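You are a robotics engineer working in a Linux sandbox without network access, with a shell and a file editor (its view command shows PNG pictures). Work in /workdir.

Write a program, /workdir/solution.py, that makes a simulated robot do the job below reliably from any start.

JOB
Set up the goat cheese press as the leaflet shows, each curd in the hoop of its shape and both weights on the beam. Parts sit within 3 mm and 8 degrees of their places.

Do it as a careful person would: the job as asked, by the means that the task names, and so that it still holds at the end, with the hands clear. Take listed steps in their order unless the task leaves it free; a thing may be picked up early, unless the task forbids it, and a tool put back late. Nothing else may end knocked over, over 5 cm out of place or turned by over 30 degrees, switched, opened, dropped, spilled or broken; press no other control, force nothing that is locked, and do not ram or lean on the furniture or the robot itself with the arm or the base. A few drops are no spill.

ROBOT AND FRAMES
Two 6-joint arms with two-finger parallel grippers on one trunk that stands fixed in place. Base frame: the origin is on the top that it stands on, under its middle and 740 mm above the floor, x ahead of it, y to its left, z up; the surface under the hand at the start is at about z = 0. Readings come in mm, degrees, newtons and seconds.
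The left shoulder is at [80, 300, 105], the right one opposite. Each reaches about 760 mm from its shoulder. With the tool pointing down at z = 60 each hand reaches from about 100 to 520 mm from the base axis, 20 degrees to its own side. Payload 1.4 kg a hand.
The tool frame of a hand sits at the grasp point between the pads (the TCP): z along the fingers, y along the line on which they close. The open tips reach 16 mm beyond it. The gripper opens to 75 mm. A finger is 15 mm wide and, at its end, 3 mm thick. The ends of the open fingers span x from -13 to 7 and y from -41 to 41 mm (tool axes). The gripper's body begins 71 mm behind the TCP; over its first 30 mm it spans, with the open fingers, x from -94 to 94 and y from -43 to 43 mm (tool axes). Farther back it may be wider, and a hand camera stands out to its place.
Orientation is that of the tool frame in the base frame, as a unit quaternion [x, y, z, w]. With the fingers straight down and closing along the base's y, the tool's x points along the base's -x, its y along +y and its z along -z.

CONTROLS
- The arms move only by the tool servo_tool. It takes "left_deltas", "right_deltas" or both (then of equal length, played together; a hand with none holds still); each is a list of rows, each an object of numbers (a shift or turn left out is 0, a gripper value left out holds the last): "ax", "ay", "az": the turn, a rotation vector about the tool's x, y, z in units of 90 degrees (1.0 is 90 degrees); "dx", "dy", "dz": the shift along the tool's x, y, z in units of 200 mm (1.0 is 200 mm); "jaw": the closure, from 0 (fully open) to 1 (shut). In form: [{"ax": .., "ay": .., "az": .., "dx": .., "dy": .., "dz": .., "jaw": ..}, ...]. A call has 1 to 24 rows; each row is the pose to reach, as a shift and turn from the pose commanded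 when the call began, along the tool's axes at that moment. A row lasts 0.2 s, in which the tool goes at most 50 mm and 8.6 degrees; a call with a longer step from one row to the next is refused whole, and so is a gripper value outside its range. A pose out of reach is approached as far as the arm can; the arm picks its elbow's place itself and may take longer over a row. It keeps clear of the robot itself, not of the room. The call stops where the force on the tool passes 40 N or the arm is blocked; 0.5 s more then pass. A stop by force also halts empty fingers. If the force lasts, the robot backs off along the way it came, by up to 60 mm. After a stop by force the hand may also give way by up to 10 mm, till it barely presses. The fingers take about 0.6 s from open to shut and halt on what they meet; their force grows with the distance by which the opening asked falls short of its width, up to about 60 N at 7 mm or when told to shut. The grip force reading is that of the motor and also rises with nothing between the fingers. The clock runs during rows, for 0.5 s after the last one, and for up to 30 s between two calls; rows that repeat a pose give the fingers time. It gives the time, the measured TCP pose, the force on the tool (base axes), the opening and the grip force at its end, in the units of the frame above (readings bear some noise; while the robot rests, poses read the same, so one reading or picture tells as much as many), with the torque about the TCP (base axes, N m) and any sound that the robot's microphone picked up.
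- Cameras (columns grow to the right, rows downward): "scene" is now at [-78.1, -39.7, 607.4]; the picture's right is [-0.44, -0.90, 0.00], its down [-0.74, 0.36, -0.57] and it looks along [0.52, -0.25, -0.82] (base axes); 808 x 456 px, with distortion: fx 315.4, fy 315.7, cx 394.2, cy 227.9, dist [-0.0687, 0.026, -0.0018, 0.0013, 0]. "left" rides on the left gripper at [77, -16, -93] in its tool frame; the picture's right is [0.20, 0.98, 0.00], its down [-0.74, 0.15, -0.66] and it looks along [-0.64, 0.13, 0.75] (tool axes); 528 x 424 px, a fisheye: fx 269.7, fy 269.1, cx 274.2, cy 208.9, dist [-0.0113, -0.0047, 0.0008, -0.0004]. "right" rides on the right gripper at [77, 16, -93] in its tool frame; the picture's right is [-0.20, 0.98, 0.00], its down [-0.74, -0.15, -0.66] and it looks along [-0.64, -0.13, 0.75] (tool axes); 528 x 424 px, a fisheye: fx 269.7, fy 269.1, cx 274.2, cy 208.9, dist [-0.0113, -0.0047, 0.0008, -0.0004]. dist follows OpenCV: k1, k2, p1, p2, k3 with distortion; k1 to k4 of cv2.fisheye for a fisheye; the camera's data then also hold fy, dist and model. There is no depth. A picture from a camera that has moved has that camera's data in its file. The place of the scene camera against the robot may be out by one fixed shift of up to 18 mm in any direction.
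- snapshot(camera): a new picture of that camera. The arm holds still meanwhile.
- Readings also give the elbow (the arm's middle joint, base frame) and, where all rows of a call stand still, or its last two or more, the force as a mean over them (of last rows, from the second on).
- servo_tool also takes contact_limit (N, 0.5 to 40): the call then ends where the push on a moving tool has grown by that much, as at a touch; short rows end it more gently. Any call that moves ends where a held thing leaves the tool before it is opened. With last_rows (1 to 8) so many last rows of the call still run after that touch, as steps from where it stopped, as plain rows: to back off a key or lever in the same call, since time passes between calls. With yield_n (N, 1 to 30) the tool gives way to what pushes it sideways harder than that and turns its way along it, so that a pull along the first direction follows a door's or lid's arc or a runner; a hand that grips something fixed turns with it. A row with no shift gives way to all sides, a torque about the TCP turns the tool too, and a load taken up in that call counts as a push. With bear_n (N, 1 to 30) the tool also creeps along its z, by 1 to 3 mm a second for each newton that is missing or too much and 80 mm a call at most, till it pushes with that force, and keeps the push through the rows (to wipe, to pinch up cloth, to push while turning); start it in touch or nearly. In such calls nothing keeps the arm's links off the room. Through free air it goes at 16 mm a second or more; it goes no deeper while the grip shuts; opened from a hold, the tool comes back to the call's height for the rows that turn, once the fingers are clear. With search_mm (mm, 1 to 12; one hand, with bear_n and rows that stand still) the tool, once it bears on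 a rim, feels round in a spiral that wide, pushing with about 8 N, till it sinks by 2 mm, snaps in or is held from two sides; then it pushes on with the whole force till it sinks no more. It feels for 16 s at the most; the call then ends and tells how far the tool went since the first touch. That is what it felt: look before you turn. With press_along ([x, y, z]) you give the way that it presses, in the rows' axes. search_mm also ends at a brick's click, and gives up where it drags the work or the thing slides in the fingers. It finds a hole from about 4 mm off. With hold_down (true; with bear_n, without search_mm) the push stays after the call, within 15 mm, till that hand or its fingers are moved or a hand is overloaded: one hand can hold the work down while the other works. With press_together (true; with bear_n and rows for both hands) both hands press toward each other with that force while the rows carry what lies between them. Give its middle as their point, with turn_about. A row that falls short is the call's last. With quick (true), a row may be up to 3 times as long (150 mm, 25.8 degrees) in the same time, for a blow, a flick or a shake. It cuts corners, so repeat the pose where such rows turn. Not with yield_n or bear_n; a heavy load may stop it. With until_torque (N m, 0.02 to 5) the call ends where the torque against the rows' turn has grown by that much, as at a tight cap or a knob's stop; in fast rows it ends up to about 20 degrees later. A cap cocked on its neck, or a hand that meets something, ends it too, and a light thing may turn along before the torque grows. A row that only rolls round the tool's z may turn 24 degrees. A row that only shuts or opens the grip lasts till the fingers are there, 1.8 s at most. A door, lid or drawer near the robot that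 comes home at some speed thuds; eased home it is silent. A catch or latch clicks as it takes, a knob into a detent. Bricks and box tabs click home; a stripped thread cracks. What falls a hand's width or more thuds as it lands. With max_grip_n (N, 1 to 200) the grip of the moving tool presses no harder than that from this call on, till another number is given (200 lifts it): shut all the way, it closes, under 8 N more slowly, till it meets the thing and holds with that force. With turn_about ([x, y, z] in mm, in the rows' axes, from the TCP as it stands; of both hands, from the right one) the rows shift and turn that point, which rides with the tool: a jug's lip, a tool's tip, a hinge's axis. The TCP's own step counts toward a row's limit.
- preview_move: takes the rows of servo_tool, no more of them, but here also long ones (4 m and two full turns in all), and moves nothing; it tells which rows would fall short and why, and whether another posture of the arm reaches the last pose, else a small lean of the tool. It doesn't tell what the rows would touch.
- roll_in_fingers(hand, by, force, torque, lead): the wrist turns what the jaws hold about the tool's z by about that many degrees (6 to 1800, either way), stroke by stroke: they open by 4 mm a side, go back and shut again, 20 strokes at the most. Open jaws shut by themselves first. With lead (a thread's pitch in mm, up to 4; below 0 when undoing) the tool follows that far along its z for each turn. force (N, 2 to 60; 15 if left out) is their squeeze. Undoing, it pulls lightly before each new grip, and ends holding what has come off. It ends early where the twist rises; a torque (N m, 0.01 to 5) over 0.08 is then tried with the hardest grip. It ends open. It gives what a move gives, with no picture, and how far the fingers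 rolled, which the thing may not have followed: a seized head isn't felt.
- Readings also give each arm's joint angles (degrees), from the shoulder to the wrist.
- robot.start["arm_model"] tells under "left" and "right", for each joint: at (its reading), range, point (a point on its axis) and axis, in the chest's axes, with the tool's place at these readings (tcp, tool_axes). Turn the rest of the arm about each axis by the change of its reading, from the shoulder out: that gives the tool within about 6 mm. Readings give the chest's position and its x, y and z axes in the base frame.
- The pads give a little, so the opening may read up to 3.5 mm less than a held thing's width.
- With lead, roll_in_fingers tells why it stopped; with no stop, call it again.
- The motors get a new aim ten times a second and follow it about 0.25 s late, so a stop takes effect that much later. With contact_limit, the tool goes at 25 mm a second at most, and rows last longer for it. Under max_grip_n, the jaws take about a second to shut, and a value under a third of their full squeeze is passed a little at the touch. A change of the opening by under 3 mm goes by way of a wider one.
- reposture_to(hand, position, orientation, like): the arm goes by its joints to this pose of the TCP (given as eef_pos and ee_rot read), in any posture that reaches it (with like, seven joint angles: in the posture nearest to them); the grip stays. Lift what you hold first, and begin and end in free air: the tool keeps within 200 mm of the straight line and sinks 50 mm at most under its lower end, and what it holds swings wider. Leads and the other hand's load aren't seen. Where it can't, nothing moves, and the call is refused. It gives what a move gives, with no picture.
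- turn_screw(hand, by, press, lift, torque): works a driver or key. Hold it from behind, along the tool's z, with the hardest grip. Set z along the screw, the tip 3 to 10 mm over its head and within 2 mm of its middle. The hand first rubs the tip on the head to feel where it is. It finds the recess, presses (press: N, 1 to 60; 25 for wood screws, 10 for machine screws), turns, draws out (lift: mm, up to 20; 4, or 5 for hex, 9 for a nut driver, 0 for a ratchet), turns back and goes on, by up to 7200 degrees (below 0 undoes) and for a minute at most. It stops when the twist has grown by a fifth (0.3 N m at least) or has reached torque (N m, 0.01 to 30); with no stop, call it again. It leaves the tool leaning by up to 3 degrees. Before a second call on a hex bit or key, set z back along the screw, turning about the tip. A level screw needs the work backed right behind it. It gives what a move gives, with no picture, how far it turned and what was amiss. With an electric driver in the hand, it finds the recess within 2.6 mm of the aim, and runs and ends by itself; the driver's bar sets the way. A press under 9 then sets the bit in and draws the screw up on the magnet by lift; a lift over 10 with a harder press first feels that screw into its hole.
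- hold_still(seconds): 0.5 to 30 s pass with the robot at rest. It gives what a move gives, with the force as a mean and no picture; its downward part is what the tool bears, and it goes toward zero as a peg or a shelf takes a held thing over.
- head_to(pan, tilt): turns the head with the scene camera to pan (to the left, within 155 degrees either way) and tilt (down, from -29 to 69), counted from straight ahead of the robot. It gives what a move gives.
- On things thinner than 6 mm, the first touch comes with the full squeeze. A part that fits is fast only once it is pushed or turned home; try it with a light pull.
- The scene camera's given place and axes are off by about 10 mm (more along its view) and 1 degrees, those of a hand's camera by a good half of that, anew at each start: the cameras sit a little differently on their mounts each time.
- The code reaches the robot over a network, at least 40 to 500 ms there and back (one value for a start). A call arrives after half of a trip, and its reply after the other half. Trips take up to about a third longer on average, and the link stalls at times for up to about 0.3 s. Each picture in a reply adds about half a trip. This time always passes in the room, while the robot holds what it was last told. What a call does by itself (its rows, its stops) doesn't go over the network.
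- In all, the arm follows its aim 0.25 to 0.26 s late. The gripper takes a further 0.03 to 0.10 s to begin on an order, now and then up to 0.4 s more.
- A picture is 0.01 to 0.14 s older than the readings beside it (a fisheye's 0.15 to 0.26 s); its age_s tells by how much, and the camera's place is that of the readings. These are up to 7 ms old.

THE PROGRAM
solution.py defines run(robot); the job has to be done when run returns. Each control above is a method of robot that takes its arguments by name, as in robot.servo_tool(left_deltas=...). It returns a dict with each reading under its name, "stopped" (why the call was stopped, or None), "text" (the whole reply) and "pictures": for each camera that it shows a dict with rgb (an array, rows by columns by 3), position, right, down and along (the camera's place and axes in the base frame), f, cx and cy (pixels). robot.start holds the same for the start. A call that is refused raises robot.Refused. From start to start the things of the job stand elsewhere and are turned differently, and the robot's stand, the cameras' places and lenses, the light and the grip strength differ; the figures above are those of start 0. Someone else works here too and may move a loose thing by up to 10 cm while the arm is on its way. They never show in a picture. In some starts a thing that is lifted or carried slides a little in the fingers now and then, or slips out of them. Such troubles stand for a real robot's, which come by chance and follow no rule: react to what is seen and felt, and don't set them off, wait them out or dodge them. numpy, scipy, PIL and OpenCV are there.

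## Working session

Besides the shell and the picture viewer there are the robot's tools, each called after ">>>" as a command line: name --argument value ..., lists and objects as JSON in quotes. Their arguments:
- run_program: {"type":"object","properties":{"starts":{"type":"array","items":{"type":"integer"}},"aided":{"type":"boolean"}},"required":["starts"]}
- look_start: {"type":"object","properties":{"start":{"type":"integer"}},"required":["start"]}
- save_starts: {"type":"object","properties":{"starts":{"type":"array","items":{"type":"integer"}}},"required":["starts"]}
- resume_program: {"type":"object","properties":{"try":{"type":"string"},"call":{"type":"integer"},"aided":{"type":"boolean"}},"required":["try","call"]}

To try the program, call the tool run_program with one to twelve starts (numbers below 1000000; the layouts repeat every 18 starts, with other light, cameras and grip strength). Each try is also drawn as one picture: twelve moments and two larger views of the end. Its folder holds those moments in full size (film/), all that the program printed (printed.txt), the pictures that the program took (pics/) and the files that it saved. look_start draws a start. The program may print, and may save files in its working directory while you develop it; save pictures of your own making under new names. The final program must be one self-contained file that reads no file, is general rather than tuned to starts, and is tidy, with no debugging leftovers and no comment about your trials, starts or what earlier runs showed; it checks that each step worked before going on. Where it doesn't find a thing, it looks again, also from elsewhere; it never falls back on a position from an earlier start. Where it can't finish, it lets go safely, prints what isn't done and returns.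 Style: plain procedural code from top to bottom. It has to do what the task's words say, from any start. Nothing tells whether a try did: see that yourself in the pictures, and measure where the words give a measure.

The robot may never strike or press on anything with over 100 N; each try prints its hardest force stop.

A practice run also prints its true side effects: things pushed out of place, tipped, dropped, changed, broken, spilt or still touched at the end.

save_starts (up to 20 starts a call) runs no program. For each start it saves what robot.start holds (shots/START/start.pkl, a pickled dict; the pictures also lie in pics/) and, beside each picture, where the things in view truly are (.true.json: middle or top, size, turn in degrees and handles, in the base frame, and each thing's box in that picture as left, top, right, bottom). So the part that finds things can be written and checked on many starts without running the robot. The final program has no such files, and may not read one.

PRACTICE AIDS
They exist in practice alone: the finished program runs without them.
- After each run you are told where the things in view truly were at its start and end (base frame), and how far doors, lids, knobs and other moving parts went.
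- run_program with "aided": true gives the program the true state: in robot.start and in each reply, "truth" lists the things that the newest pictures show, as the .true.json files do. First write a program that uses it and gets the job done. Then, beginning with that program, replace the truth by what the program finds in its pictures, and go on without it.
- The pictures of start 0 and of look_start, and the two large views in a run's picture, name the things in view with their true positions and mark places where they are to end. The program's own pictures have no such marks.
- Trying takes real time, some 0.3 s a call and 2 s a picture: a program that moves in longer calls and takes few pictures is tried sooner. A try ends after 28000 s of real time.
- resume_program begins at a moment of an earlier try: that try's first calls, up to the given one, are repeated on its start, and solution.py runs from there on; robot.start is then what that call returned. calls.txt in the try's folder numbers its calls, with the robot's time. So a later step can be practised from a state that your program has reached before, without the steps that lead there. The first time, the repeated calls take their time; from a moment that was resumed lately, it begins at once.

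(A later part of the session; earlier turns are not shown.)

```bash
cd /workdir/dev; cat p1_geom.py
```

```text
"""Sets up the goat cheese press with the right arm.

The hand's readings are off by millimetres and degrees, so every picture of the hand camera is
matched against edge models of the parts. One Kalman filter holds the arm's calibration, the
poses of the parts and the pose of the part in the fingers. Lengths are in mm, angles in radians.
"""
import cv2
import numpy as np
from scipy.spatial import ConvexHull
from scipy.spatial.transform import Rotation

DEG = np.pi / 180
UP = np.array([0.0, 0.0, 1.0])
TOOL_DOWN = np.diag([-1.0, 1.0, -1.0])


# ---------------------------------------------------------------- poses

def turn(vector):
    return Rotation.from_rotvec(vector).as_matrix()


def turn_of(matrix):
    return Rotation.from_matrix(matrix).as_rotvec()


def pose(rotation, position):
    rotation, position = np.asarray(rotation, float), np.asarray(position, float)
    out = np.zeros(np.broadcast_shapes(rotation.shape[:-2], position.shape[:-1]) + (4, 4))
    out[..., :3, :3], out[..., :3, 3], out[..., 3, 3] = rotation, position, 1
    return out


def upright(x, y, z, yaw=0.0):
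    return pose(turn(UP * yaw), [x, y, z])


def inverse(T):
    back = np.swapaxes(T[..., :3, :3], -1, -2)
    return pose(back, -(back @ T[..., :3, 3:])[..., 0])


def carry(T, points):
    return points @ np.swapaxes(T[..., :3, :3], -1, -2) + T[..., None, :3, 3]


def nudge(step):
    """The pose of a six-vector (shift, turn)."""
    return pose(turn(step[..., 3:]), step[..., :3])


def step_of(T):
    return np.concatenate([T[..., :3, 3], turn_of(T[..., :3, :3])], -1)


def raised(T, height):
    return pose(T[:3, :3], T[:3, 3] + UP * height)


def yaw_of(T):
    return np.arctan2(T[1, 0] - T[0, 1], T[0, 0] + T[1, 1])


def tilt_of(T):
    return np.arccos(np.clip(T[2, 2], -1, 1))


def wrap(angle, period=2 * np.pi):
    return (angle + period / 2) % period - period / 2


def unit(vectors):
    return vectors / (np.linalg.norm(vectors, axis=-1, keepdims=True) + 1e-12)


def spread(shift, angle):
    """Six standard deviations from three in mm and three in degrees."""
    return np.concatenate([np.broadcast_to(shift, 3), np.broadcast_to(angle, 3) * DEG])


# ---------------------------------------------------------------- models of the parts

# Outlines are (half length, half width, corner radius); a radius of None is an ellipse.
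SHAPES = {'round': (28.5, 28.5, None), 'oval': (35.0, 22.5, None), 'square': (26.0, 26.0, 10.3)}
SYMMETRY = {'round': 0.0, 'oval': np.pi, 'square': np.pi / 2}
RING_PLACES = {'round': -78.0, 'oval': 1.0, 'square': 78.0}
SLAB_TOP, ROD_TOP, ROD_PLACE, PEG_PLACE = 22.0, 152.0, 140.0, 45.0
TRAY_FLOOR, BOARD_TOP = 4.0, 8.0

# Colours of top faces, as multiples of the table's colour.
WHITE, STEEL, CREAM = (2.3, 2.2, 2.1), (1.45, 1.4, 1.35), (2.3, 2.05, 1.6)
BLUE, WOOD, BROWN, BLACK = (0.75, 1.1, 1.75), (2.0, 1.45, 0.9), (1.2, 0.78, 0.58), (0.5, 0.48, 0.49)


def circle(radius):
    return (radius, radius, None)


def outline(shape, offset, counts):
    """Points and outward normals round a shape that has grown by offset."""
    a, b, r = shape
    if r is None:
        t = (np.arange(counts[0]) + 0.5) * 2 * np.pi / counts[0]
        a, b = a + offset, b + offset
        return np.c_[a * np.cos(t), b * np.sin(t)], unit(np.c_[b * np.cos(t), a * np.sin(t)])
    r = max(r + offset, 0) if r else 0
    half = np.array([a, b]) + offset
    points, normals = [], []
    for side, corner in enumerate([(1, 1), (-1, 1), (-1, -1), (1, -1)]):
        out = np.array([np.cos(side * np.pi / 2), np.sin(side * np.pi / 2)])
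        n = counts[1 - side % 2]
        along = ((np.arange(n) + 0.5) / n * 2 - 1) * (half[1 - side % 2] - r)
        points.append(out * half[side % 2] + np.outer(along, [-out[1], out[0]]))
        normals.append(np.tile(out, (n, 1)))
        if r:
            t = (side + (np.arange(counts[2]) + 0.5) / counts[2]) * np.pi / 2
            arc = np.c_[np.cos(t), np.sin(t)]
            points.append((half - r) * corner + r * arc)
            normals.append(arc)
    return np.vstack(points), np.vstack(normals)


def new_model(symmetry, mass, colour):
    return dict(rings=[], walls=[], solids=[], skin=[], symmetry=symmetry, mass=mass, colour=colour)


def add_edges(model, shape, counts, profile, centre=(0, 0), colour=None, skip=()):
    """Adds the edges of a profile of (offset, height) swept round a shape.

    The profile runs up the outside and then inward; its two ends only give directions."""
    colour = colour or model['colour']
    profile = np.array(profile, float)
    faces = unit(np.diff(profile, axis=0))[:, ::-1] * [1, -1]
    for i in range(1, len(profile) - 1):
        offset, z = profile[i]
        if faces[i, 0] > 0.99 and profile[i + 1, 1] - z > 5 and shape[2] != 0:
            points, normals = outline(shape, profile[i + 1, 0], (72,) if shape[2] is None else (1, 1, 16))
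            count = int(np.clip((profile[i + 1, 1] - z) // 5, 2, 14))
            heights = np.linspace(z, profile[i + 1, 1], count + 2)[1:-1]
            model['walls'].append((points + centre, normals, heights, colour))
        if i not in skip:
            points, normals = outline(shape, offset, counts)
            one = np.ones((len(points), 1))
            model['rings'].append(np.hstack([
                points + centre, z * one, normals[:, ::-1] * [-1, 1], 0 * one,
                normals * faces[i - 1, 0], faces[i - 1, 1] * one,
                normals * faces[i, 0], faces[i, 1] * one, one * colour]))


def add_solid(model, shape, offset, foot, top, centre=(0, 0), hole=None, colour=None):
    """Adds a prism, a little inside the true surface, that hides things and is in the hand's way."""
    def planes(grown):
        points, normals = outline(shape, grown, (24,) if shape[2] is None else (1, 1, 3))
        return np.c_[normals, 0 * normals[:, 0], -((points + centre) * normals).sum(1)]
    model['solids'].append(dict(
        planes=np.vstack([planes(offset - 0.5), [0, 0, -1, foot + 0.3], [0, 0, 1, 0.3 - top]]),
        hole=None if hole is None else planes(hole + 0.5), colour=colour or model['colour']))
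    counts = (16,) if shape[2] is None else (int(shape[0] // 5) + 1, int(shape[1] // 5) + 1, 1)
    points = outline(shape, offset, counts)[0] + centre
    model['skin'] += [np.c_[points, np.full(len(points), z)] for z in (foot, top)]


def finish(model, top_face, shade):
    """top_face is (shape, offset, height): the face by which the part is first found."""
    model['rings'], model['skin'] = np.vstack(model['rings']), np.vstack(model['skin'])
    model['height'] = model['skin'][:, 2].max()
    model['radius'] = np.hypot(*model['skin'][:, :2].T).max() + 2
    model['top_face'], model['shade'] = top_face, shade
    return model


def leaflet_model():
    """A sheet that leans back along its own y, with its foot on the x axis."""
    m, up_sheet = new_model(2 * np.pi, 0.1, WHITE), np.array([0, 150.0, 260.0])
    face = unit(np.cross([1, 0, 0], up_sheet))
    corners = np.array([(x, 0, 4.5) for x in (-210, 210, 210, -210)]) + np.outer([0, 0, 1, 1], up_sheet)
    planes = [np.r_[face, -face @ corners[0] + 0.5], np.r_[-face, face @ corners[0] - 60]]
    for a, b in zip(corners, np.roll(corners, -1, 0)):
        out = unit(np.cross(b - a, face))
        points = np.linspace(a, b, 32)[1:-1]
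        m['rings'].append(np.hstack([points, np.tile(np.r_[unit(b - a), -face, face, WHITE], (30, 1))]))
        m['skin'].append(points)
        planes.append(np.r_[out, -out @ a + 0.5])
    m['solids'].append(dict(planes=np.array(planes), hole=None, colour=WHITE))
    return finish(m, (None, 0, 0), 'white')


def build_models():
    models = {'leaflet': leaflet_model()}

    m, slab = new_model(np.pi, 2.2, WHITE), (157.6, 59.6, 0)
    add_edges(m, slab, (76, 24), [(-9, 0.9), (-1.1, 0.9), (0, 21.5), (-9, 21.5)])
    add_solid(m, slab, -0.6, 0.9, 21.5)
    for at in [(ROD_PLACE, 0), (-ROD_PLACE, 0)]:
        add_edges(m, circle(5), (10,), [(3, 25), (0, 25), (0, 148), (-2.2, 151.6), (-5, 151.6)],
                  at, STEEL, skip=(1, 2))
        add_edges(m, circle(9), (12,), [(-3, 22.3), (0, 22.3), (0, 25), (-3, 25)], at, STEEL, skip=(2,))
        add_solid(m, circle(5), 0, 22, ROD_TOP - 1, at, colour=STEEL)
    for at in [(90, 54.4), (-90, 54.4), (90, -54.4), (-90, -54.4), (124.5, 25), (-124.5, -25)]:
        add_edges(m, circle(3), (8,), [(-1, 22), (0, 22), (0, 28), (-1, 28)], at, STEEL, skip=(1, 2))
    models['base'] = finish(m, (slab, 0, 22), 'white')

    m, rim = new_model(2 * np.pi, 0.2, WHITE), (120.5, 50.0, 12.6)
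    add_edges(m, rim, (32, 12, 3), [(-9, 0.9), (-0.1, 0.9), (0, 15.2), (-2.9, 15.2), (-2.9, 4.2), (-9, 4.2)])
    for name, shape in SHAPES.items():
        add_edges(m, shape, (32,) if shape[2] is None else (6, 6, 2),
                  [(4, 4), (4, 8.1), (2.6, 8.1), (1.2, 6.3), (0.7, 4.4), (-5, 4.4)], (RING_PLACES[name], 0), skip=(2,))
        add_solid(m, shape, 4, TRAY_FLOOR, 8, (RING_PLACES[name], 0), hole=1.3)
    add_solid(m, rim, 0, 0.9, 15, hole=-3)
    add_solid(m, rim, 0, 0.9, TRAY_FLOOR)
    models['tray'] = finish(m, (rim, 0, 15), 'white')

    m, bar = new_model(np.pi, 0.17, WOOD), (158.0, 24.0, 0)
    add_edges(m, bar, (50, 8), [(-9, 0.5), (-0.2, 0.5), (0, 16.1), (-9, 16.1)])
    add_solid(m, bar, 0, 0.5, 16)
    for side in (1, -1):
        add_edges(m, circle(5.9), (14,), [(3, 16), (0, 16), (0, 0)], (side * ROD_PLACE, 0))
        add_edges(m, circle(4.45), (10,), [(3, 16), (0, 16), (0, 37), (-2, 37)], (side * PEG_PLACE, 0), STEEL,
                  skip=(2,))
        add_solid(m, circle(4.45), 0, 16, 40, (side * PEG_PLACE, 0), colour=STEEL)
    models['beam'] = finish(m, (bar, 0, 16), 'wood')

    m, plank = new_model(np.pi, 0.1, BROWN), (124.4, 42.0, 0)
    add_edges(m, plank, (30, 12), [(-9, 1.5), (0, 1.5), (0, BOARD_TOP), (-9, BOARD_TOP)])
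    add_solid(m, plank, 0, 1.5, BOARD_TOP)
    models['board'] = finish(m, (plank, 0, BOARD_TOP), 'brown')

    m = new_model(0.0, 0.5, BLACK)
    add_edges(m, circle(27.5), (40,), [(-9, 0.9), (-0.2, 0.9), (0, 29.8), (-9, 29.8)])
    add_edges(m, circle(7), (14,), [(3, 30.5), (0, 30.5), (0, 0)])
    add_solid(m, circle(27.4), 0, 0.9, 29.8)
    models['first weight'] = models['second weight'] = finish(m, (circle(27.5), 0, 25), 'black')

    for name, shape in SHAPES.items():
        counts = (48,) if shape[2] is None else (8, 8, 4)
        m = new_model(SYMMETRY[name], 0.04, BLUE)
        add_edges(m, shape, counts,
                  [(-9, 0.8), (-0.4, 0.8), (0, 7.4), (-3.7, 7.4), (-3.7, 13.0), (-5.3, 15.3), (-15, 15.3)])
        add_solid(m, shape, 0, 0.8, 7.3)
        add_solid(m, shape, -3.8, 7, 13.6)
        models[name + ' plate'] = finish(m, (shape, 0, 9), 'blue')

        m = new_model(SYMMETRY[name], 0.03, WHITE)
        add_edges(m, shape, counts, [(-9, 0.3), (-0.2, 0.3), (0, 50.4), (-1.8, 50.4), (-1.8, 0), (0, 0)], skip=(4,))
        add_solid(m, shape, 0, 0.3, 50.2, hole=-2)
        models[name + ' hoop'] = finish(m, (shape, -1.2, 50), 'rim')

        m = new_model(SYMMETRY[name], 0.06, CREAM)
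        add_edges(m, shape, counts, [(-15, 0.3), (-7, 0.3), (-4.4, 3.3), (-4.4, 27.2), (-7, 30.3), (-15, 30.3)])
        add_solid(m, shape, -4.4, 3.4, 27.2)
        add_solid(m, shape, -7, 0, 30)
        models[name + ' curd'] = finish(m, (shape, -4.3, 28), 'cream')
        # In the shade of its hoop only the top face of a curd shows.
        m['sunk'] = new_model(SYMMETRY[name], 0.06, CREAM)
        add_edges(m['sunk'], shape, counts, [(-7, 20), (-7, 30.3), (-15, 30.3)])
        add_solid(m['sunk'], shape, -7, 0, 30)
        finish(m['sunk'], (shape, -7, 30), 'cream')

        m = new_model(SYMMETRY[name], 0.03, WOOD)
        add_edges(m, shape, counts, [(-15, 0.8), (-4.2, 0.8), (-3.9, 12.1), (-15, 12.1)])
        add_edges(m, circle(10.9), (20,), [(5, 12.1), (0, 12.1), (0, 39.6), (-5, 39.6)])
        add_solid(m, shape, -4, 0.8, 12.1)
        add_solid(m, circle(10.9), 0, 12, 39.8)
        models[name + ' follower'] = finish(m, (shape, -3.9, 12), 'wood')
    return models


MODELS = build_models()
NAMES = list(MODELS)

PINCH = np.array([0.5, 0.0, 12.0])
# The finger on the tool's +y side, with y counted from its pad: two convex pieces.
FINGER_PIECES = [
    np.array([(7, 0, 16.5), (7, 3, 16), (-5, 0, 16), (-5, 3, 15), (7, 7.5, -11), (7, 0, -11),
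              (-30, 0, -11), (-30, 4, -11)], float),
    np.array([(7, 7.5, -11), (7, 0, -11), (-30, 0, -11), (-30, 4, -11), (7, 25.5, -52), (7, 26, -66),
              (7, 0, -66), (-62, 0, -48), (-62, 20, -60), (-62, 0, -66)], float)]
FINGER_PLANES = [ConvexHull(piece).equations for piece in FINGER_PIECES]
# Stretches of its outline that the hand camera sees, as (from, to, number of points).
FINGER_EDGES = [((6.9, 3.8, 10.4), (7.1, 6.8, -7.3), 8), ((7.1, 9.2, -15.5), (7.1, 22.2, -46.5), 14),
                ((6.9, 1.7, 16.4), (6.9, 1.7, 16.4), 1), ((4.0, 0.3, 16.4), (-2.5, -0.1, 15.4), 3),
                ((-6.5, -0.1, 13.1), (-32.6, 1.2, -15.4), 16)]


def gripper_model(opening):
    """The fingers and their rail as solids, a little too large, for hiding edges."""
    solids = []
    for side in (1, -1):
        for planes in FINGER_PLANES:
            planes = planes * [1, side, 1, 1]
            planes[:, 3] -= planes[:, 1] * side * opening / 2 + 1.2
            solids.append(dict(planes=planes, hole=None, colour=BLACK))
    rail = [(1, 0, 0, -12), (-1, 0, 0, -94), (0, 1, 0, -70), (0, -1, 0, -70), (0, 0, 1, 60), (0, 0, -1, -200)]
    solids.append(dict(planes=np.array(rail, float), hole=None, colour=BLACK))
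    return dict(solids=solids, radius=400, height=0)


def gripper_balls(opening):
    """Balls (x, y, z, radius) in the tool frame that stand for the hand when ways are planned."""
    finger = [(5, 1.5, 14.5, 1.8), (-3, 1.5, 14, 1.8), (5, 2, 7, 2.3), (-10, 2, 6, 2.3), (4, 3, -1, 3),
              (-17, 2, -2, 3), (3, 4, -10, 4), (-11, 3, -10, 4), (-25, 3, -11, 4), (1, 7, -21, 6),
              (-15, 5, -21, 6), (-33, 4, -22, 6), (0, 11, -32, 7), (-14, 9, -32, 7), (-28, 7, -32, 7),
              (-42, 6, -33, 7), (0, 15, -42, 7), (-14, 13, -43, 8), (-30, 10, -44, 9), (-49, 9, -44, 9),
              (0, 18.5, -52, 7), (0, 19, -62, 7), (-14, 17, -58, 9), (-30, 16, -60, 10), (-50, 15, -60, 11),
              (-5, 17, -74, 10), (-25, 17, -76, 10), (-50, 17, -76, 10), (-75, 17, -76, 11)]
    finger = np.array(finger, float) + [0, opening / 2, 0, 0]
    body = [(x, y, -86, 16) for x in (-80, -57, -33, -9) for y in (-32, -11, 11, 32)]
    sliders = [(x, y, -69, 10) for x in (-84, -66, -48, -20, -2) for y in (-32, -16, 0, 16, 32)]
    motor = [(-44.5, 0, z, 33) for z in (-110, -135, -160)] + [(-95, 0, -166, 32)]
    camera = [(82, 17, -98, 19), (60, 13, -106, 11), (40, 10, -113, 10), (20, 7, -120, 10), (0, 4, -127, 10)]
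    return np.vstack([finger, finger * [1, -1, 1, 1], body, sliders, motor, camera])


# ---------------------------------------------------------------- the arm

TIGHTEST_ELBOW = 155 * DEG
CAL_SIZE = 22
# Joint offsets, sag of joints 2 to 5 per N m, the shift and turn of the foot and those of the hand.
CAL_MEAN = np.r_[np.zeros(6), np.array([0.05, 0.45, 0.45, 1.0]) * DEG, np.zeros(12)]
CAL_SPREAD = np.r_[np.array([2, 1, 1, 3, 2.5, 3, 0.15, 0.15, 0.3, 1]) * DEG,
                   spread(15, 0.6), spread(0.7, 0.4)]


def read_arm(start):
    """The sizes and ranges of the right arm."""
    given = start['arm_model']['right']
    points = np.array(given['point']) + start['chest position']
    at, axes = np.radians(given['at']), np.array(given['tool_axes'])
    out = np.array([np.cos(at[0]), np.sin(at[0]), 0])
    fore = points[4] - points[3]
    tcp = np.array(given['tcp']) + start['chest position']
    tool = np.array([(tcp - points[6]) @ axes[0], 0, (tcp - points[5]) @ axes[2]])
    ranges = np.radians(given['range'])[[0, 1, 3, 4, 5, 6]]
    ranges[2, 1] = min(ranges[2, 1], TIGHTEST_ELBOW)
    return dict(foot=points[0] * [1, 1, 0], shoulder=((points[1] - points[0]) @ out, points[1, 2]),
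                upper=np.linalg.norm(points[3] - points[1]), fore=np.linalg.norm(fore),
                crook=np.arctan2(fore @ out, fore[2]) - at[1] - at[3], tool=tool,
                link=np.linalg.norm(tcp - tool @ axes - points[4]), ranges=ranges)


def forward(arm, q):
    """Tool poses of joint angles, with the places of shoulder, elbow, wrist joint and wrist."""
    q1, q2, q3, q4, q5, q6 = np.moveaxis(q, -1, 0)
    out = np.stack([np.cos(q1), np.sin(q1), 0 * q1], -1)
    across = np.cross(UP, out)

    def pointing(pitch):
        return out * np.sin(pitch)[..., None] + UP * np.cos(pitch)[..., None]
    shoulder = arm['foot'] + out * arm['shoulder'][0] + UP * arm['shoulder'][1]
    elbow = shoulder + arm['upper'] * pointing(q2)
    joint = elbow + arm['fore'] * pointing(q2 + q3 + arm['crook'])
    link = pointing(q2 + q3 + q4)
    wrist = joint + arm['link'] * link
    z = link * np.sin(q5)[..., None] + across * np.cos(q5)[..., None]
    x0 = np.cross(across, link)
    x = x0 * np.cos(q6)[..., None] + np.cross(z, x0) * np.sin(q6)[..., None]
    axes = np.stack([x, np.cross(z, x), z], -1)
    return pose(axes, wrist + axes @ arm['tool']), np.stack([shoulder, elbow, joint, wrist], -2)


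def joints_for(arm, T):
    """Joint angles of tool poses, and how far they keep from their ends (below 0: out of reach)."""
    x, z = T[..., :3, 0], T[..., :3, 2]
    wrist = T[..., :3, 3] - T[..., :3, :3] @ arm['tool'] - arm['foot']
    q1 = np.arctan2(wrist[..., 1], wrist[..., 0])
    out = np.stack([np.cos(q1), np.sin(q1), 0 * q1], -1)
    across = np.cross(UP, out)
    q5 = np.arccos(np.clip((z * across).sum(-1), -1, 1))
    pitch = np.arctan2((z * out).sum(-1), z[..., 2]) % (2 * np.pi)
    x0 = out * np.cos(pitch)[..., None] - UP * np.sin(pitch)[..., None]
    q6 = np.arctan2((x * np.cross(z, x0)).sum(-1), (x * x0).sum(-1))
    r = (wrist * out).sum(-1) - arm['link'] * np.sin(pitch) - arm['shoulder'][0]
    h = wrist[..., 2] - arm['link'] * np.cos(pitch) - arm['shoulder'][1]
    a, b = arm['upper'], arm['fore']
    bend = np.arccos(np.clip((r * r + h * h - a * a - b * b) / (2 * a * b), -1, 1))
    q2 = np.arctan2(r, h) - np.arctan2(b * np.sin(bend), a + b * np.cos(bend))
    q3 = bend - arm['crook']
    q = np.stack([q1, q2, q3, pitch - q2 - q3, q5, q6], -1)
    room = np.minimum(q - arm['ranges'][:, 0], arm['ranges'][:, 1] - q).min(-1)
    return q, np.minimum(room, (bend - 12 * DEG) / 2)


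def joint_errors(W, q, cal):
    """What the joints truly stand at, less their readings: fixed offsets and sag under weight."""
    T, places = forward(W['arm'], q)
    shoulder, elbow, joint, wrist = np.moveaxis(places, -2, 0)
    tcp = T[..., :3, 3]
    weights = [((shoulder + elbow) / 2, 1.2), ((elbow + joint) / 2, 1.0), (joint, 0.5),
               ((wrist + tcp) / 2, 0.9), (tcp, W['load'])]
    across = np.stack([-np.sin(q[..., 0]), np.cos(q[..., 0]), 0 * q[..., 0]], -1)
    swing = np.cross(across, unit(wrist - joint))
    errors = cal[..., :6] + 0 * q
    for i, (at, axis, first) in enumerate([(shoulder, across, 0), (elbow, across, 1), (joint, across, 3),
                                           (wrist, swing, 3)]):
        torque = sum((np.cross(c - at, -UP) * axis).sum(-1) * mass for c, mass in weights[first:]) * 9.81e-3
        errors[..., 1 + i] += cal[..., 6 + i] * torque
    return errors


def calibrated(W, reading, cal):
    """The true tool pose that belongs to a read one."""
    q = joints_for(W['arm'], reading)[0]
    return nudge(cal[..., 10:16]) @ forward(W['arm'], q + joint_errors(W, q, cal))[0] @ nudge(cal[..., 16:22])


def calibration_slopes(W, reading, mount):
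    """How a frame on the hand moves with each figure of the calibration."""
    steps = np.diag(CAL_SPREAD * 1e-3)
    here = calibrated(W, reading, W['cal']) @ mount
    return (step_of(inverse(here) @ calibrated(W, reading, W['cal'] + steps) @ mount) / steps.sum(1)[:, None]).T


def joints_to_read(W, T):
    """The joint readings at which the tool truly has the pose T, and their room."""
    cal = W['cal']
    true = joints_for(W['arm'], inverse(nudge(cal[10:16])) @ T @ inverse(nudge(cal[16:22]) @ nudge(W['play'])))[0]
    q = true - joint_errors(W, true - cal[:6], cal)
    ranges = W['arm']['ranges']
    bend = np.minimum(q[..., 2], true[..., 2]) + W['arm']['crook']
    return q, np.minimum(np.minimum(q - ranges[:, 0], ranges[:, 1] - q).min(-1), (bend - 12 * DEG) / 2)


def tool_pose(W):
    return calibrated(W, W['reading'], W['cal']) @ nudge(W['play'])


def part_pose(W, name):
    """The pose of a part in the room; that of a held part is kept in the tool frame."""
    return tool_pose(W) @ W['poses'][name] if name == W['held'] else W['poses'][name]
```

```bash
cd /workdir/dev; sed -n 1,420p p2_see.py
```

```text
from p1_geom import *


# ---------------------------------------------------------------- pictures and edges

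def view_of(picture):
    """A picture made ready for matching."""
    view = {key: picture[key] for key in ('f', 'fy', 'cx', 'cy', 'dist')}
    view['image'] = cv2.GaussianBlur(picture['rgb'].astype(np.float32), (0, 0), 0.6)
    view['soft'] = cv2.GaussianBlur(np.log(view['image'] + 8), (0, 0), 1.2)
    axes = np.array([picture['right'], picture['down'], picture['along']]).T
    view['given'] = pose(turn(turn_of(axes)), picture['position'])
    return view


def project(view, X):
    """The fisheye's pixels of points in the camera's frame."""
    d, r = view['dist'], np.hypot(X[..., 0], X[..., 1]) + 1e-9
    t = np.arctan2(r, X[..., 2])
    scale = t * np.polyval([d[3], d[2], d[1], d[0], 1], t * t) / r
    return np.stack([view['f'] * X[..., 0] * scale + view['cx'], view['fy'] * X[..., 1] * scale + view['cy']], -1)


def in_picture(view, X):
    uv, size = project(view, X), np.array(view['image'].shape[1::-1])
    return (unit(X)[..., 2] > 0.52) & ((uv > 3) & (uv < size - 4)).all(-1)


def sample(image, uv):
    return cv2.remap(image, uv.astype(np.float32), None, cv2.INTER_LINEAR, borderMode=cv2.BORDER_REPLICATE)


def camera_pose(W):
    return tool_pose(W) @ W['mount']


def shade(upward):
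    """How bright a face is, by how far it looks up."""
    return 0.62 + np.where(upward > 0, 0.38, 0.3) * upward


def through(planes, points, ways):
    """Where lines enter and leave a convex solid, and by which face they leave it."""
    slope = ways @ planes[:, :3].T
    at = -(points @ planes[:, :3].T + planes[:, 3]) / np.where(np.abs(slope) < 1e-9, 1e-9, slope)
    exits = np.where(slope > -1e-9, at, 1e6)
    return np.where(slope > -1e-9, -1e6, at).max(1), exits.min(1), exits.argmin(1)


def bodies(W, but=None):
    """Everything that can hide a thing, as (model, pose)."""
    found = [(MODELS[name], part_pose(W, name)) for name in W['poses'] if name not in W['missing'] and name != but]
    return found + [(gripper_model(W['opening']), tool_pose(W))]


def cast(things, points, eye, own=None):
    """Tells which points are hidden from the eye, and the colour of what lies behind each.

    Rims other than those of the points' own model count as a little thicker and higher."""
    ways, lengths = unit(eye - points), np.linalg.norm(eye - points, axis=1)
    nearest, colours = np.full(len(points), -1e4), np.ones((len(points), 3))
    for model, T in things:
        middle = T[:3, 3] + T[:3, 2] * model['height'] / 2
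        near = np.flatnonzero(np.linalg.norm(np.cross(middle - points, ways), axis=1)
                              < np.hypot(model['radius'], model['height'] / 2))
        local, way = carry(inverse(T), points[near]), ways[near] @ T[:3, :3]
        for solid in model['solids'] if len(near) else []:
            grown = np.array([0, 0, 0, 1.6 * (solid['hole'] is not None and model is not own)])
            enter, leave, face = through(solid['planes'] - grown, local, way)
            upward = solid['planes'][face, 2]
            if solid['hole'] is not None:
                hole_enter, hole_leave, _ = through(solid['hole'] + grown, local, way)
                inside = (hole_leave >= leave) & (hole_enter < leave)
                leave, upward = np.where(inside, hole_enter, leave), np.where(inside, -0.5, upward)
            hit = (np.minimum(leave, lengths[near]) > enter) & (leave > nearest[near])
            nearest[near[hit]] = leave[hit]
            colours[near[hit]] = np.outer(shade(upward[hit]), solid['colour'])
    return nearest > 0.3, colours


def model_edges(model, eye):
    """Edge points that face the eye: places, tangents and the colours on both sides (nan: background)."""
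    points, tangents, below, above, colour = np.split(model['rings'], 5, axis=1)
    facing = [(unit(eye - points) * normals).sum(1, keepdims=True) for normals in (below, above)]
    sides = [np.where(f > 0, shade(normals[:, 2:]) * colour, np.nan) for f, normals in zip(facing, (below, above))]
    rows = [np.hstack([points, tangents] + sides)[np.maximum(*facing)[:, 0] > 0.06]]
    for places, normals, heights, colour in model['walls']:
        f = ((eye[:2] - places) * normals).sum(1)
        g = np.roll(f, -1)
        for i in np.flatnonzero((f > 0) != (g > 0)):
            at = places[i] + (places[(i + 1) % len(f)] - places[i]) * f[i] / (f[i] - g[i])
            rest = np.r_[0, 0, 1 if f[i] > 0 else -1, [np.nan] * 3, shade(0) * np.array(colour)]
            rows.append([np.r_[at, z, rest] for z in heights])
    return np.split(np.vstack(rows), 4, axis=1)


def visible_edges(W, view, name, seen_as):
    """The edges of a part that show when it has the pose seen_as in the camera, and their share of all.

    Blue parts are told by their tint alone, which shadows leave as it is."""
    camera, model = camera_pose(W), MODELS[name]
    model = model.get('sunk', model) if name in W['seated'] else model
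    points, tangents, first, second = model_edges(model, inverse(seen_as)[:3, 3])
    T, eye = camera @ seen_as, camera[:3, 3]
    own = cast([(model, T)], carry(T, points), eye, model)[0]
    keep = ~own & in_picture(view, carry(seen_as, points))
    hidden, behind = cast(bodies(W, name) + [(model, T)], carry(T, points[keep]), eye, model)
    first, second = (np.where(np.isnan(side[keep]), behind, side[keep]) for side in (first, second))
    contrast, by_tint = (second - first) / (first + second) * 2, model['shade'] == 'blue'
    contrast -= contrast.mean(1, keepdims=True) * by_tint
    good = ~hidden & (np.linalg.norm(contrast, axis=1) > 0.2)
    return dict(points=points[keep][good], tangents=tangents[keep][good], contrast=contrast[good],
                lenience=0.5, by_tint=by_tint, share=(~hidden).sum() / max((~own).sum(), 1))


def edge_slopes(view, edges, seen_as):
    """Pixels and normals of edge points, and how they move along these with a nudge of their part."""
    X = carry(seen_as, edges['points'])
    uv = project(view, X)
    moves = (project(view, X[:, None] + 0.01 * seen_as[:3, :3].T) - uv[:, None]) / 0.01
    along = unit(np.einsum('nij,ni->nj', moves, edges['tangents']))
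    normals = along[:, ::-1] * [1, -1]
    slopes = np.einsum('nij,nj->ni', moves, normals)
    return uv, normals, np.hstack([slopes, np.cross(edges['points'], slopes)])


def response(rise, edges):
    """How well changes of colour answer to those expected. Shadow and gloss may reverse the brightness."""
    expected = unit(edges['contrast'])
    reversal = np.maximum(-rise.mean(-1) * expected.sum(-1), 0)
    return (rise * expected).sum(-1) + (1 + edges['lenience']) * reversal


def measure_edges(view, edges, uv, normals, reach):
    """How far along its normal each edge lies in the picture, and how strong it is there.

    Blur lets the bright side of an edge grow, which is taken off."""
    s = np.arange(-reach - 0.75, reach + 0.76, 0.25)
    lines, side = uv[:, None] + normals[:, None] * s[:, None], normals[:, None, ::-1] * [1, -1]
    profile = sum(sample(view['image'], lines + side * k) for k in (-1, 0, 1)) / 3
    usual = (profile[:, 6:] + profile[:, :-6]) / 2 if edges['by_tint'] else profile.mean(1, keepdims=True)
    rise = (profile[:, 6:] - profile[:, :-6]) / (usual + 8)
    answer, s = response(rise.swapaxes(0, 1), edges).T, s[4:-4]
    before, here, after = answer[:, :-2], answer[:, 1:-1], answer[:, 2:]
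    peaks = np.where((here >= after) & (here > before), here, 0)
    best = np.arange(len(uv)), (peaks * np.exp(-(s / reach) ** 2)).argmax(1)
    a, b, c = before[best], here[best], after[best]
    between = np.clip((a - c) / np.minimum(a - 2 * b + c, -1e-9), -1, 1) / 8
    growth = (2.6 if edges['by_tint'] else 0.27) * rise[:, 1:-1][best].mean(1)
    return s[best[1]] + between + growth, np.maximum(peaks[best], 0)


def coarse_step(view, edges, seen_as, prior):
    """Searches a grid over the directions in which the pose is too uncertain for edges to be followed."""
    few = {key: edges[key][::len(edges['points']) // 90 + 1] for key in ('points', 'tangents', 'contrast')}
    few['lenience'] = 0
    uv, normals, slopes = edge_slopes(view, few, seen_as)
    root = np.linalg.cholesky(prior)
    pixels, directions = np.linalg.eigh(root.T @ slopes.T @ slopes @ root / len(uv))
    pixels = np.sqrt(np.maximum(pixels, 0))
    if pixels.max() < 0.6:
        return np.zeros(6)
    spacing = 1.2
    while np.prod(2 * (3 * pixels // spacing) + 1) > 12000:
        spacing *= 1.1
    ticks = [np.arange(-(3 * p // spacing), 3 * p // spacing + 1) * spacing / max(p, 1e-6) for p in pixels]
    grid = np.stack(np.meshgrid(*ticks), -1).reshape(-1, 6)
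    grid = grid[(grid ** 2).sum(1) < 12]
    steps = grid @ (root @ directions).T
    uv = project(view, carry(seen_as @ nudge(steps), few['points']))
    wide = normals * max(1.3, 0.7 * spacing)
    rise = response(sample(view['soft'], uv + wide) - sample(view['soft'], uv - wide), few)
    return steps[(np.clip(rise, -0.1, 0.3).mean(1) - 0.002 * (grid ** 2).sum(1)).argmax()]


def follow_edges(view, edges, seen_as, prior, step, reaches):
    """Nudges a pose till its edges lie on those of the picture.

    Gives the nudge, the information in the edges and the share of them that fit. The sides of a long
    part fit wherever it lies along them, so its ends have to fit as well."""
    for reach in reaches:
        uv, normals, slopes = edge_slopes(view, edges, seen_as @ nudge(step))
        offsets, strength = measure_edges(view, edges, uv, normals, reach)
        change = np.zeros(6)
        for _ in range(4):
            misfit = offsets - slopes @ change
            weights = np.clip(strength / 0.2, 0, 1) / (1 + (misfit * 3 / reach) ** 2) / 0.7 ** 2
            information = slopes.T @ (slopes * weights[:, None])
            change = np.linalg.solve(np.eye(6) + prior @ information, prior @ slopes.T @ (weights * offsets) - step)
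        step = step_of(nudge(step) @ nudge(change))
    expected = np.minimum(np.linalg.norm(edges['contrast'], axis=1), 1)
    fits = (np.abs(misfit) < 1.1) & (strength > 0.03 + 0.08 * expected)
    ends = (np.abs(edges['tangents'][:, 1]) > 0.95) & (np.abs(edges['points'][:, 0]) > 100)
    support = np.average(fits, weights=expected)
    if ends.sum() >= 8:
        support = min(support, np.average(fits[ends], weights=expected[ends]) + 0.35)
    return step, information, support


# ---------------------------------------------------------------- the filter

CAL, PLAY = slice(0, CAL_SIZE), slice(CAL_SIZE, CAL_SIZE + 6)
SLOTS = {name: slice(PLAY.stop + 6 * i, PLAY.stop + 6 * i + 6) for i, name in enumerate(NAMES)}
STATE_SIZE = PLAY.stop + 6 * len(NAMES)
PLAY_SPREAD = spread(0.7, 0.2)
FREE, LEANING = spread([60, 60, 0.2], [0.1, 0.1, 30]), spread([60, 60, 4], [7, 7, 30])
GOOD_FIT, SURE_FIT = 0.68, 0.76


def adjoint(T):
    """Carries a nudge of the frame T into the frame in which T is given."""
    R = T[:3, :3]
    return np.block([[R, np.cross(T[:3, 3], R.T).T], [0 * R, R]])


def loosened(W, slot, deviations):
    """A copy of the state in which one pose has this uncertainty and no tie to the rest."""
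    cov = W['cov'].copy()
    cov[slot, :] = cov[:, slot] = 0
    cov[slot, slot] = np.diag(deviations ** 2)
    return {**W, 'cov': cov}


def is_known(W, name):
    return name in W['poses'] and name not in W['missing']


def with_part(W, name, T, deviations):
    return {**loosened(W, SLOTS[name], deviations), 'poses': {**W['poses'], name: T}, 'missing': W['missing'] - {name}}


def shaken(W, slot, deviations):
    """A copy of the state in which one pose may have changed by this much."""
    cov = W['cov'].copy()
    cov[slot, slot] += np.diag(deviations ** 2)
    return {**W, 'cov': cov}


def slid(W, shift, angle):
    """A copy of the state in which the held part may have slid and turned between the pads."""
    cov, slot = W['cov'].copy(), SLOTS[W['held']]
    about = adjoint(inverse(W['poses'][W['held']]) @ pose(np.eye(3), PINCH))
    fall = np.r_[tool_pose(W)[2, :3] * [shift, 0, shift], 0, 0, 0]
    rest = np.diag(spread([shift / 3, shift / 8, shift / 3], [angle / 2, angle, angle / 3]) ** 2)
    cov[slot, slot] += about @ (np.outer(fall, fall) + rest) @ about.T
    return {**W, 'cov': cov}


def advanced(W, change):
    return {**W, 'cal': W['cal'] + change[CAL], 'play': W['play'] + change[PLAY],
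            'poses': {name: T @ nudge(change[SLOTS[name]]) for name, T in W['poses'].items()}}


def pose_in_camera(W, name):
    return inverse(camera_pose(W)) @ part_pose(W, name)


def view_slopes(W, name):
    """How the pose of a part in the camera is nudged by each figure of the state."""
    camera = np.zeros((6, STATE_SIZE))
    if name != W['held']:
        camera[:, CAL] = calibration_slopes(W, W['reading'], W['mount'])
        camera[:, PLAY] = adjoint(inverse(W['mount']))
    slopes = -adjoint(inverse(pose_in_camera(W, name))) @ camera
    slopes[:, SLOTS[name]] = np.eye(6)
    return slopes


def sight_noise(seen_as, edges):
    """The error of a pose that blur and the model's own faults leave, however many edges show."""
    middle = edges['points'].mean(0)
    sight = middle - inverse(seen_as)[:3, 3]
    blur = 0.1 + np.linalg.norm(sight) / 1200
    reach = np.maximum(edges['points'].std(0)[:2] * 1.4, 10)
    noise = np.diag(np.r_[[blur] * 3, blur / reach[::-1], blur / reach.max()] ** 2)
    noise[:3, :3] += np.outer(sight, sight) * (0.6 * blur / reach.max()) ** 2
    about = adjoint(pose(np.eye(3), middle))
    return about @ noise @ about.T


def match_part(W, view, name, window=None):
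    """Fits one part to a picture. Gives the new state and how well it fits, or None if too little shows.

    A window (along x, along y, round z) keeps the search near the part's place in the picture."""
    seen_as = pose_in_camera(W, name)
    edges = visible_edges(W, view, name, seen_as)
    if len(edges['points']) < 14:
        return None
    slopes, noise = view_slopes(W, name), sight_noise(seen_as, edges)
    prior = near = slopes @ W['cov'] @ slopes.T + noise
    if window is not None:
        sight = edges['points'].mean(0) - inverse(seen_as)[:3, 3]
        across = np.eye(6)[[0, 1, 5]]
        across[:2, 2] = -sight[:2] / sight[2]
        near = np.linalg.inv(np.linalg.inv(prior) + across.T @ np.diag(np.power(window, -2.0)) @ across)
    step, _, support = follow_edges(view, edges, seen_as, near, coarse_step(view, edges, seen_as, near), (3, 2.5))
    if support < SURE_FIT and window is None:
        other, _, other_support = follow_edges(view, edges, seen_as, near, np.zeros(6), (3, 2.5))
        step = other if other_support > support else step
    edges = visible_edges(W, view, name, seen_as @ nudge(step))
    if len(edges['points']) < 14:
        return None
    step, information, support = follow_edges(view, edges, seen_as, prior, step, (2.5, 2, 2))
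    pull, ties = np.linalg.solve(prior, step), W['cov'] @ slopes.T
    goal, new = seen_as @ nudge(step - noise @ pull), advanced(W, ties @ pull)
    for _ in range(2 if np.abs(step[:3]).max() > 2 else 0):
        new = advanced(new, ties @ np.linalg.solve(prior, step_of(inverse(pose_in_camera(new, name)) @ goal)))
    cov = W['cov'] - ties @ np.linalg.solve(np.eye(6) + information @ prior, information) @ ties.T
    new['cov'] = (cov + cov.T) / 2
    return dict(state=new, support=support, surprise=step @ pull, share=edges['share'], count=len(edges['points']),
                seen_as=seen_as @ nudge(step))


def convincing(match):
    return match is not None and match['support'] > GOOD_FIT and match['surprise'] < 22


def fit_mount(W, view):
    """Finds how the camera sits on the hand from the outline of the open fingers."""
    rows = []
    for side in (1, -1):
        for i, (a, b, count) in enumerate(FINGER_EDGES):
            points = (np.linspace(a, b, count) + [0, W['opening'] / 2, 0]) * [1, side, 1]
            way = unit(np.subtract(b, a)) * [1, side, 1] if count > 1 else np.array([0, -side, 0])
            rows.append(np.c_[points, np.tile(way * side * (1 if i < 2 else -1), (count, 1))])
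    points, tangents = np.split(np.vstack(rows), 2, axis=1)
    edges = dict(points=points, tangents=tangents, contrast=np.ones_like(points), lenience=-1, by_tint=False)
    seen_as, across = inverse(W['given mount']), adjoint(W['given mount'])
    prior = across @ np.diag(spread(5, 0.6) ** 2) @ across.T
    step = coarse_step(view, edges, seen_as, prior)
    step, _, support = follow_edges(view, edges, seen_as, prior, step, (6, 4, 3, 2, 2))
    return inverse(seen_as @ nudge(step)), support


# ---------------------------------------------------------------- finding parts

AREA, CELL = np.array([[-20.0, -880.0], [800.0, 300.0]]), 2.5
CELLS = np.stack(np.meshgrid(*[np.arange(a, b, CELL) for a, b in AREA.T]), -1)


def ground_height(W, places, but=()):
    """The height of the highest known thing over each place of the table."""
    heights = np.zeros(len(places))
    for name in set(W['poses']) - W['missing'] - {W['held'], *but}:
        T = W['poses'][name]
        local = carry(inverse(T), np.c_[places, 0 * heights])
        for solid in MODELS[name]['solids']:
            if name != 'tray' or solid['hole'] is None:
                enter, leave, _ = through(solid['planes'], local, np.tile(T[2, :3], (len(places), 1)))
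                heights = np.where(leave > enter, np.maximum(heights, leave), heights)
    return heights


def table_colour(W, view):
    places = CELLS[::10, ::10].reshape(-1, 2)
    points = np.c_[places, 0 * places[:, 0]][(np.abs(places - [320, -280]) < [240, 440]).all(1)]
    camera = camera_pose(W)
    points = points[in_picture(view, carry(inverse(camera), points))]
    points = points[~cast(bodies(W), points, camera[:3, 3])[0]]
    if len(points) < 20:
        return None
    return np.median(sample(view['image'], project(view, carry(inverse(camera), points))[None])[0], axis=0)


def likeness_map(W, view, colour, height):
    """How much each cell of a level plane at this height looks like a top face of this colour."""
    X = carry(inverse(camera_pose(W)), np.dstack([CELLS, np.full(CELLS.shape[:2], height)]))
    off = np.log((sample(view['image'], project(view, X)) + 2) / (view['table'] * colour + 2))
    bright = off.mean(2)
    tint = ((off - bright[..., None]) ** 2).sum(2)
    return (np.exp(-tint / 0.05 - (bright / 0.42) ** 2) * in_picture(view, X)).astype(np.float32)


def template(model, yaw):
    """A kernel that answers to the part's top face: positive on it, negative round it."""
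    shape, offset, _ = model['top_face']
    half = int((np.hypot(*shape[:2]) + 10) / CELL)

    def filled(grown):
        points = outline(shape, offset + grown, (32,) if shape[2] is None else (9, 9, 4))[0]
        if shape[2] == 0:
            points = np.array([(1, 1), (-1, 1), (-1, -1), (1, -1)]) * (np.array(shape[:2]) + grown)
        fine = (points @ turn(UP * yaw)[:2, :2].T / CELL + half + 0.5) * 3 - 0.5
        image = cv2.fillConvexPoly(np.zeros((6 * half + 3,) * 2, np.float32), np.int32(fine * 16), 1, shift=4)
        return cv2.resize(image, (2 * half + 1,) * 2, interpolation=cv2.INTER_AREA)
    if model['shade'] == 'rim':
        on, off = filled(1.5) - filled(-1.5), filled(7) - filled(3) + filled(-3) - filled(-7)
    else:
        on, off = filled(0) - filled(-14), filled(8) - filled(1)
    return on / on.sum() - off / off.sum()


def leaflet_candidates(W, view):
    """Poses, best first, at which the leaflet may face the robot: there its margin outshines what lies round it."""
    points, tangents, _, face, _ = np.split(MODELS['leaflet']['rings'][1::3], 5, axis=1)
    sides = points + np.cross(tangents, face) * np.array([-5, 6])[:, None, None]
    places, to_camera = CELLS[::3, ::3].reshape(-1, 2), inverse(camera_pose(W))
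    places = places[(places[:, 0] > 400) & (np.abs(places[:, 1]) < 400)]
    brightness, best = view['soft'].mean(2), []
    for yaw in np.arange(-130, -49, 2.5) * DEG:
        X = carry(to_camera @ pose(turn(UP * yaw), np.c_[places, 0 * places[:, 0]]), sides.reshape(-1, 3))
        inside, outside = np.split(sample(brightness, project(view, X)), 2, axis=1)
        scores = (np.clip(inside - outside, -0.1, 0.3) * in_picture(view, X[:, len(points):])).mean(1)
        best.append((scores.max(), upright(*places[scores.argmax()], 0, yaw)))
    return [T for _, T in sorted(best, key=lambda entry: -entry[0])[:3]]


def candidates(W, view, name, floor):
    """Poses, best first, at which a part may stand on a floor of this height."""
    if name == 'leaflet':
        return leaflet_candidates(W, view)
    model = MODELS[name]
    likeness = likeness_map(W, view, model['colour'], floor + model['top_face'][2])
    period = min(model['symmetry'], np.pi)
    yaws = np.linspace(0, period, max(1, int(period * model['radius'] / 9)), endpoint=False) - period
    best, best_yaw = np.zeros_like(likeness), np.zeros_like(likeness)
    for yaw in yaws:
        score = cv2.filter2D(likeness, -1, template(model, yaw), borderType=cv2.BORDER_CONSTANT)
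        best_yaw[score > best] = yaw
        best = np.maximum(best, score)
```

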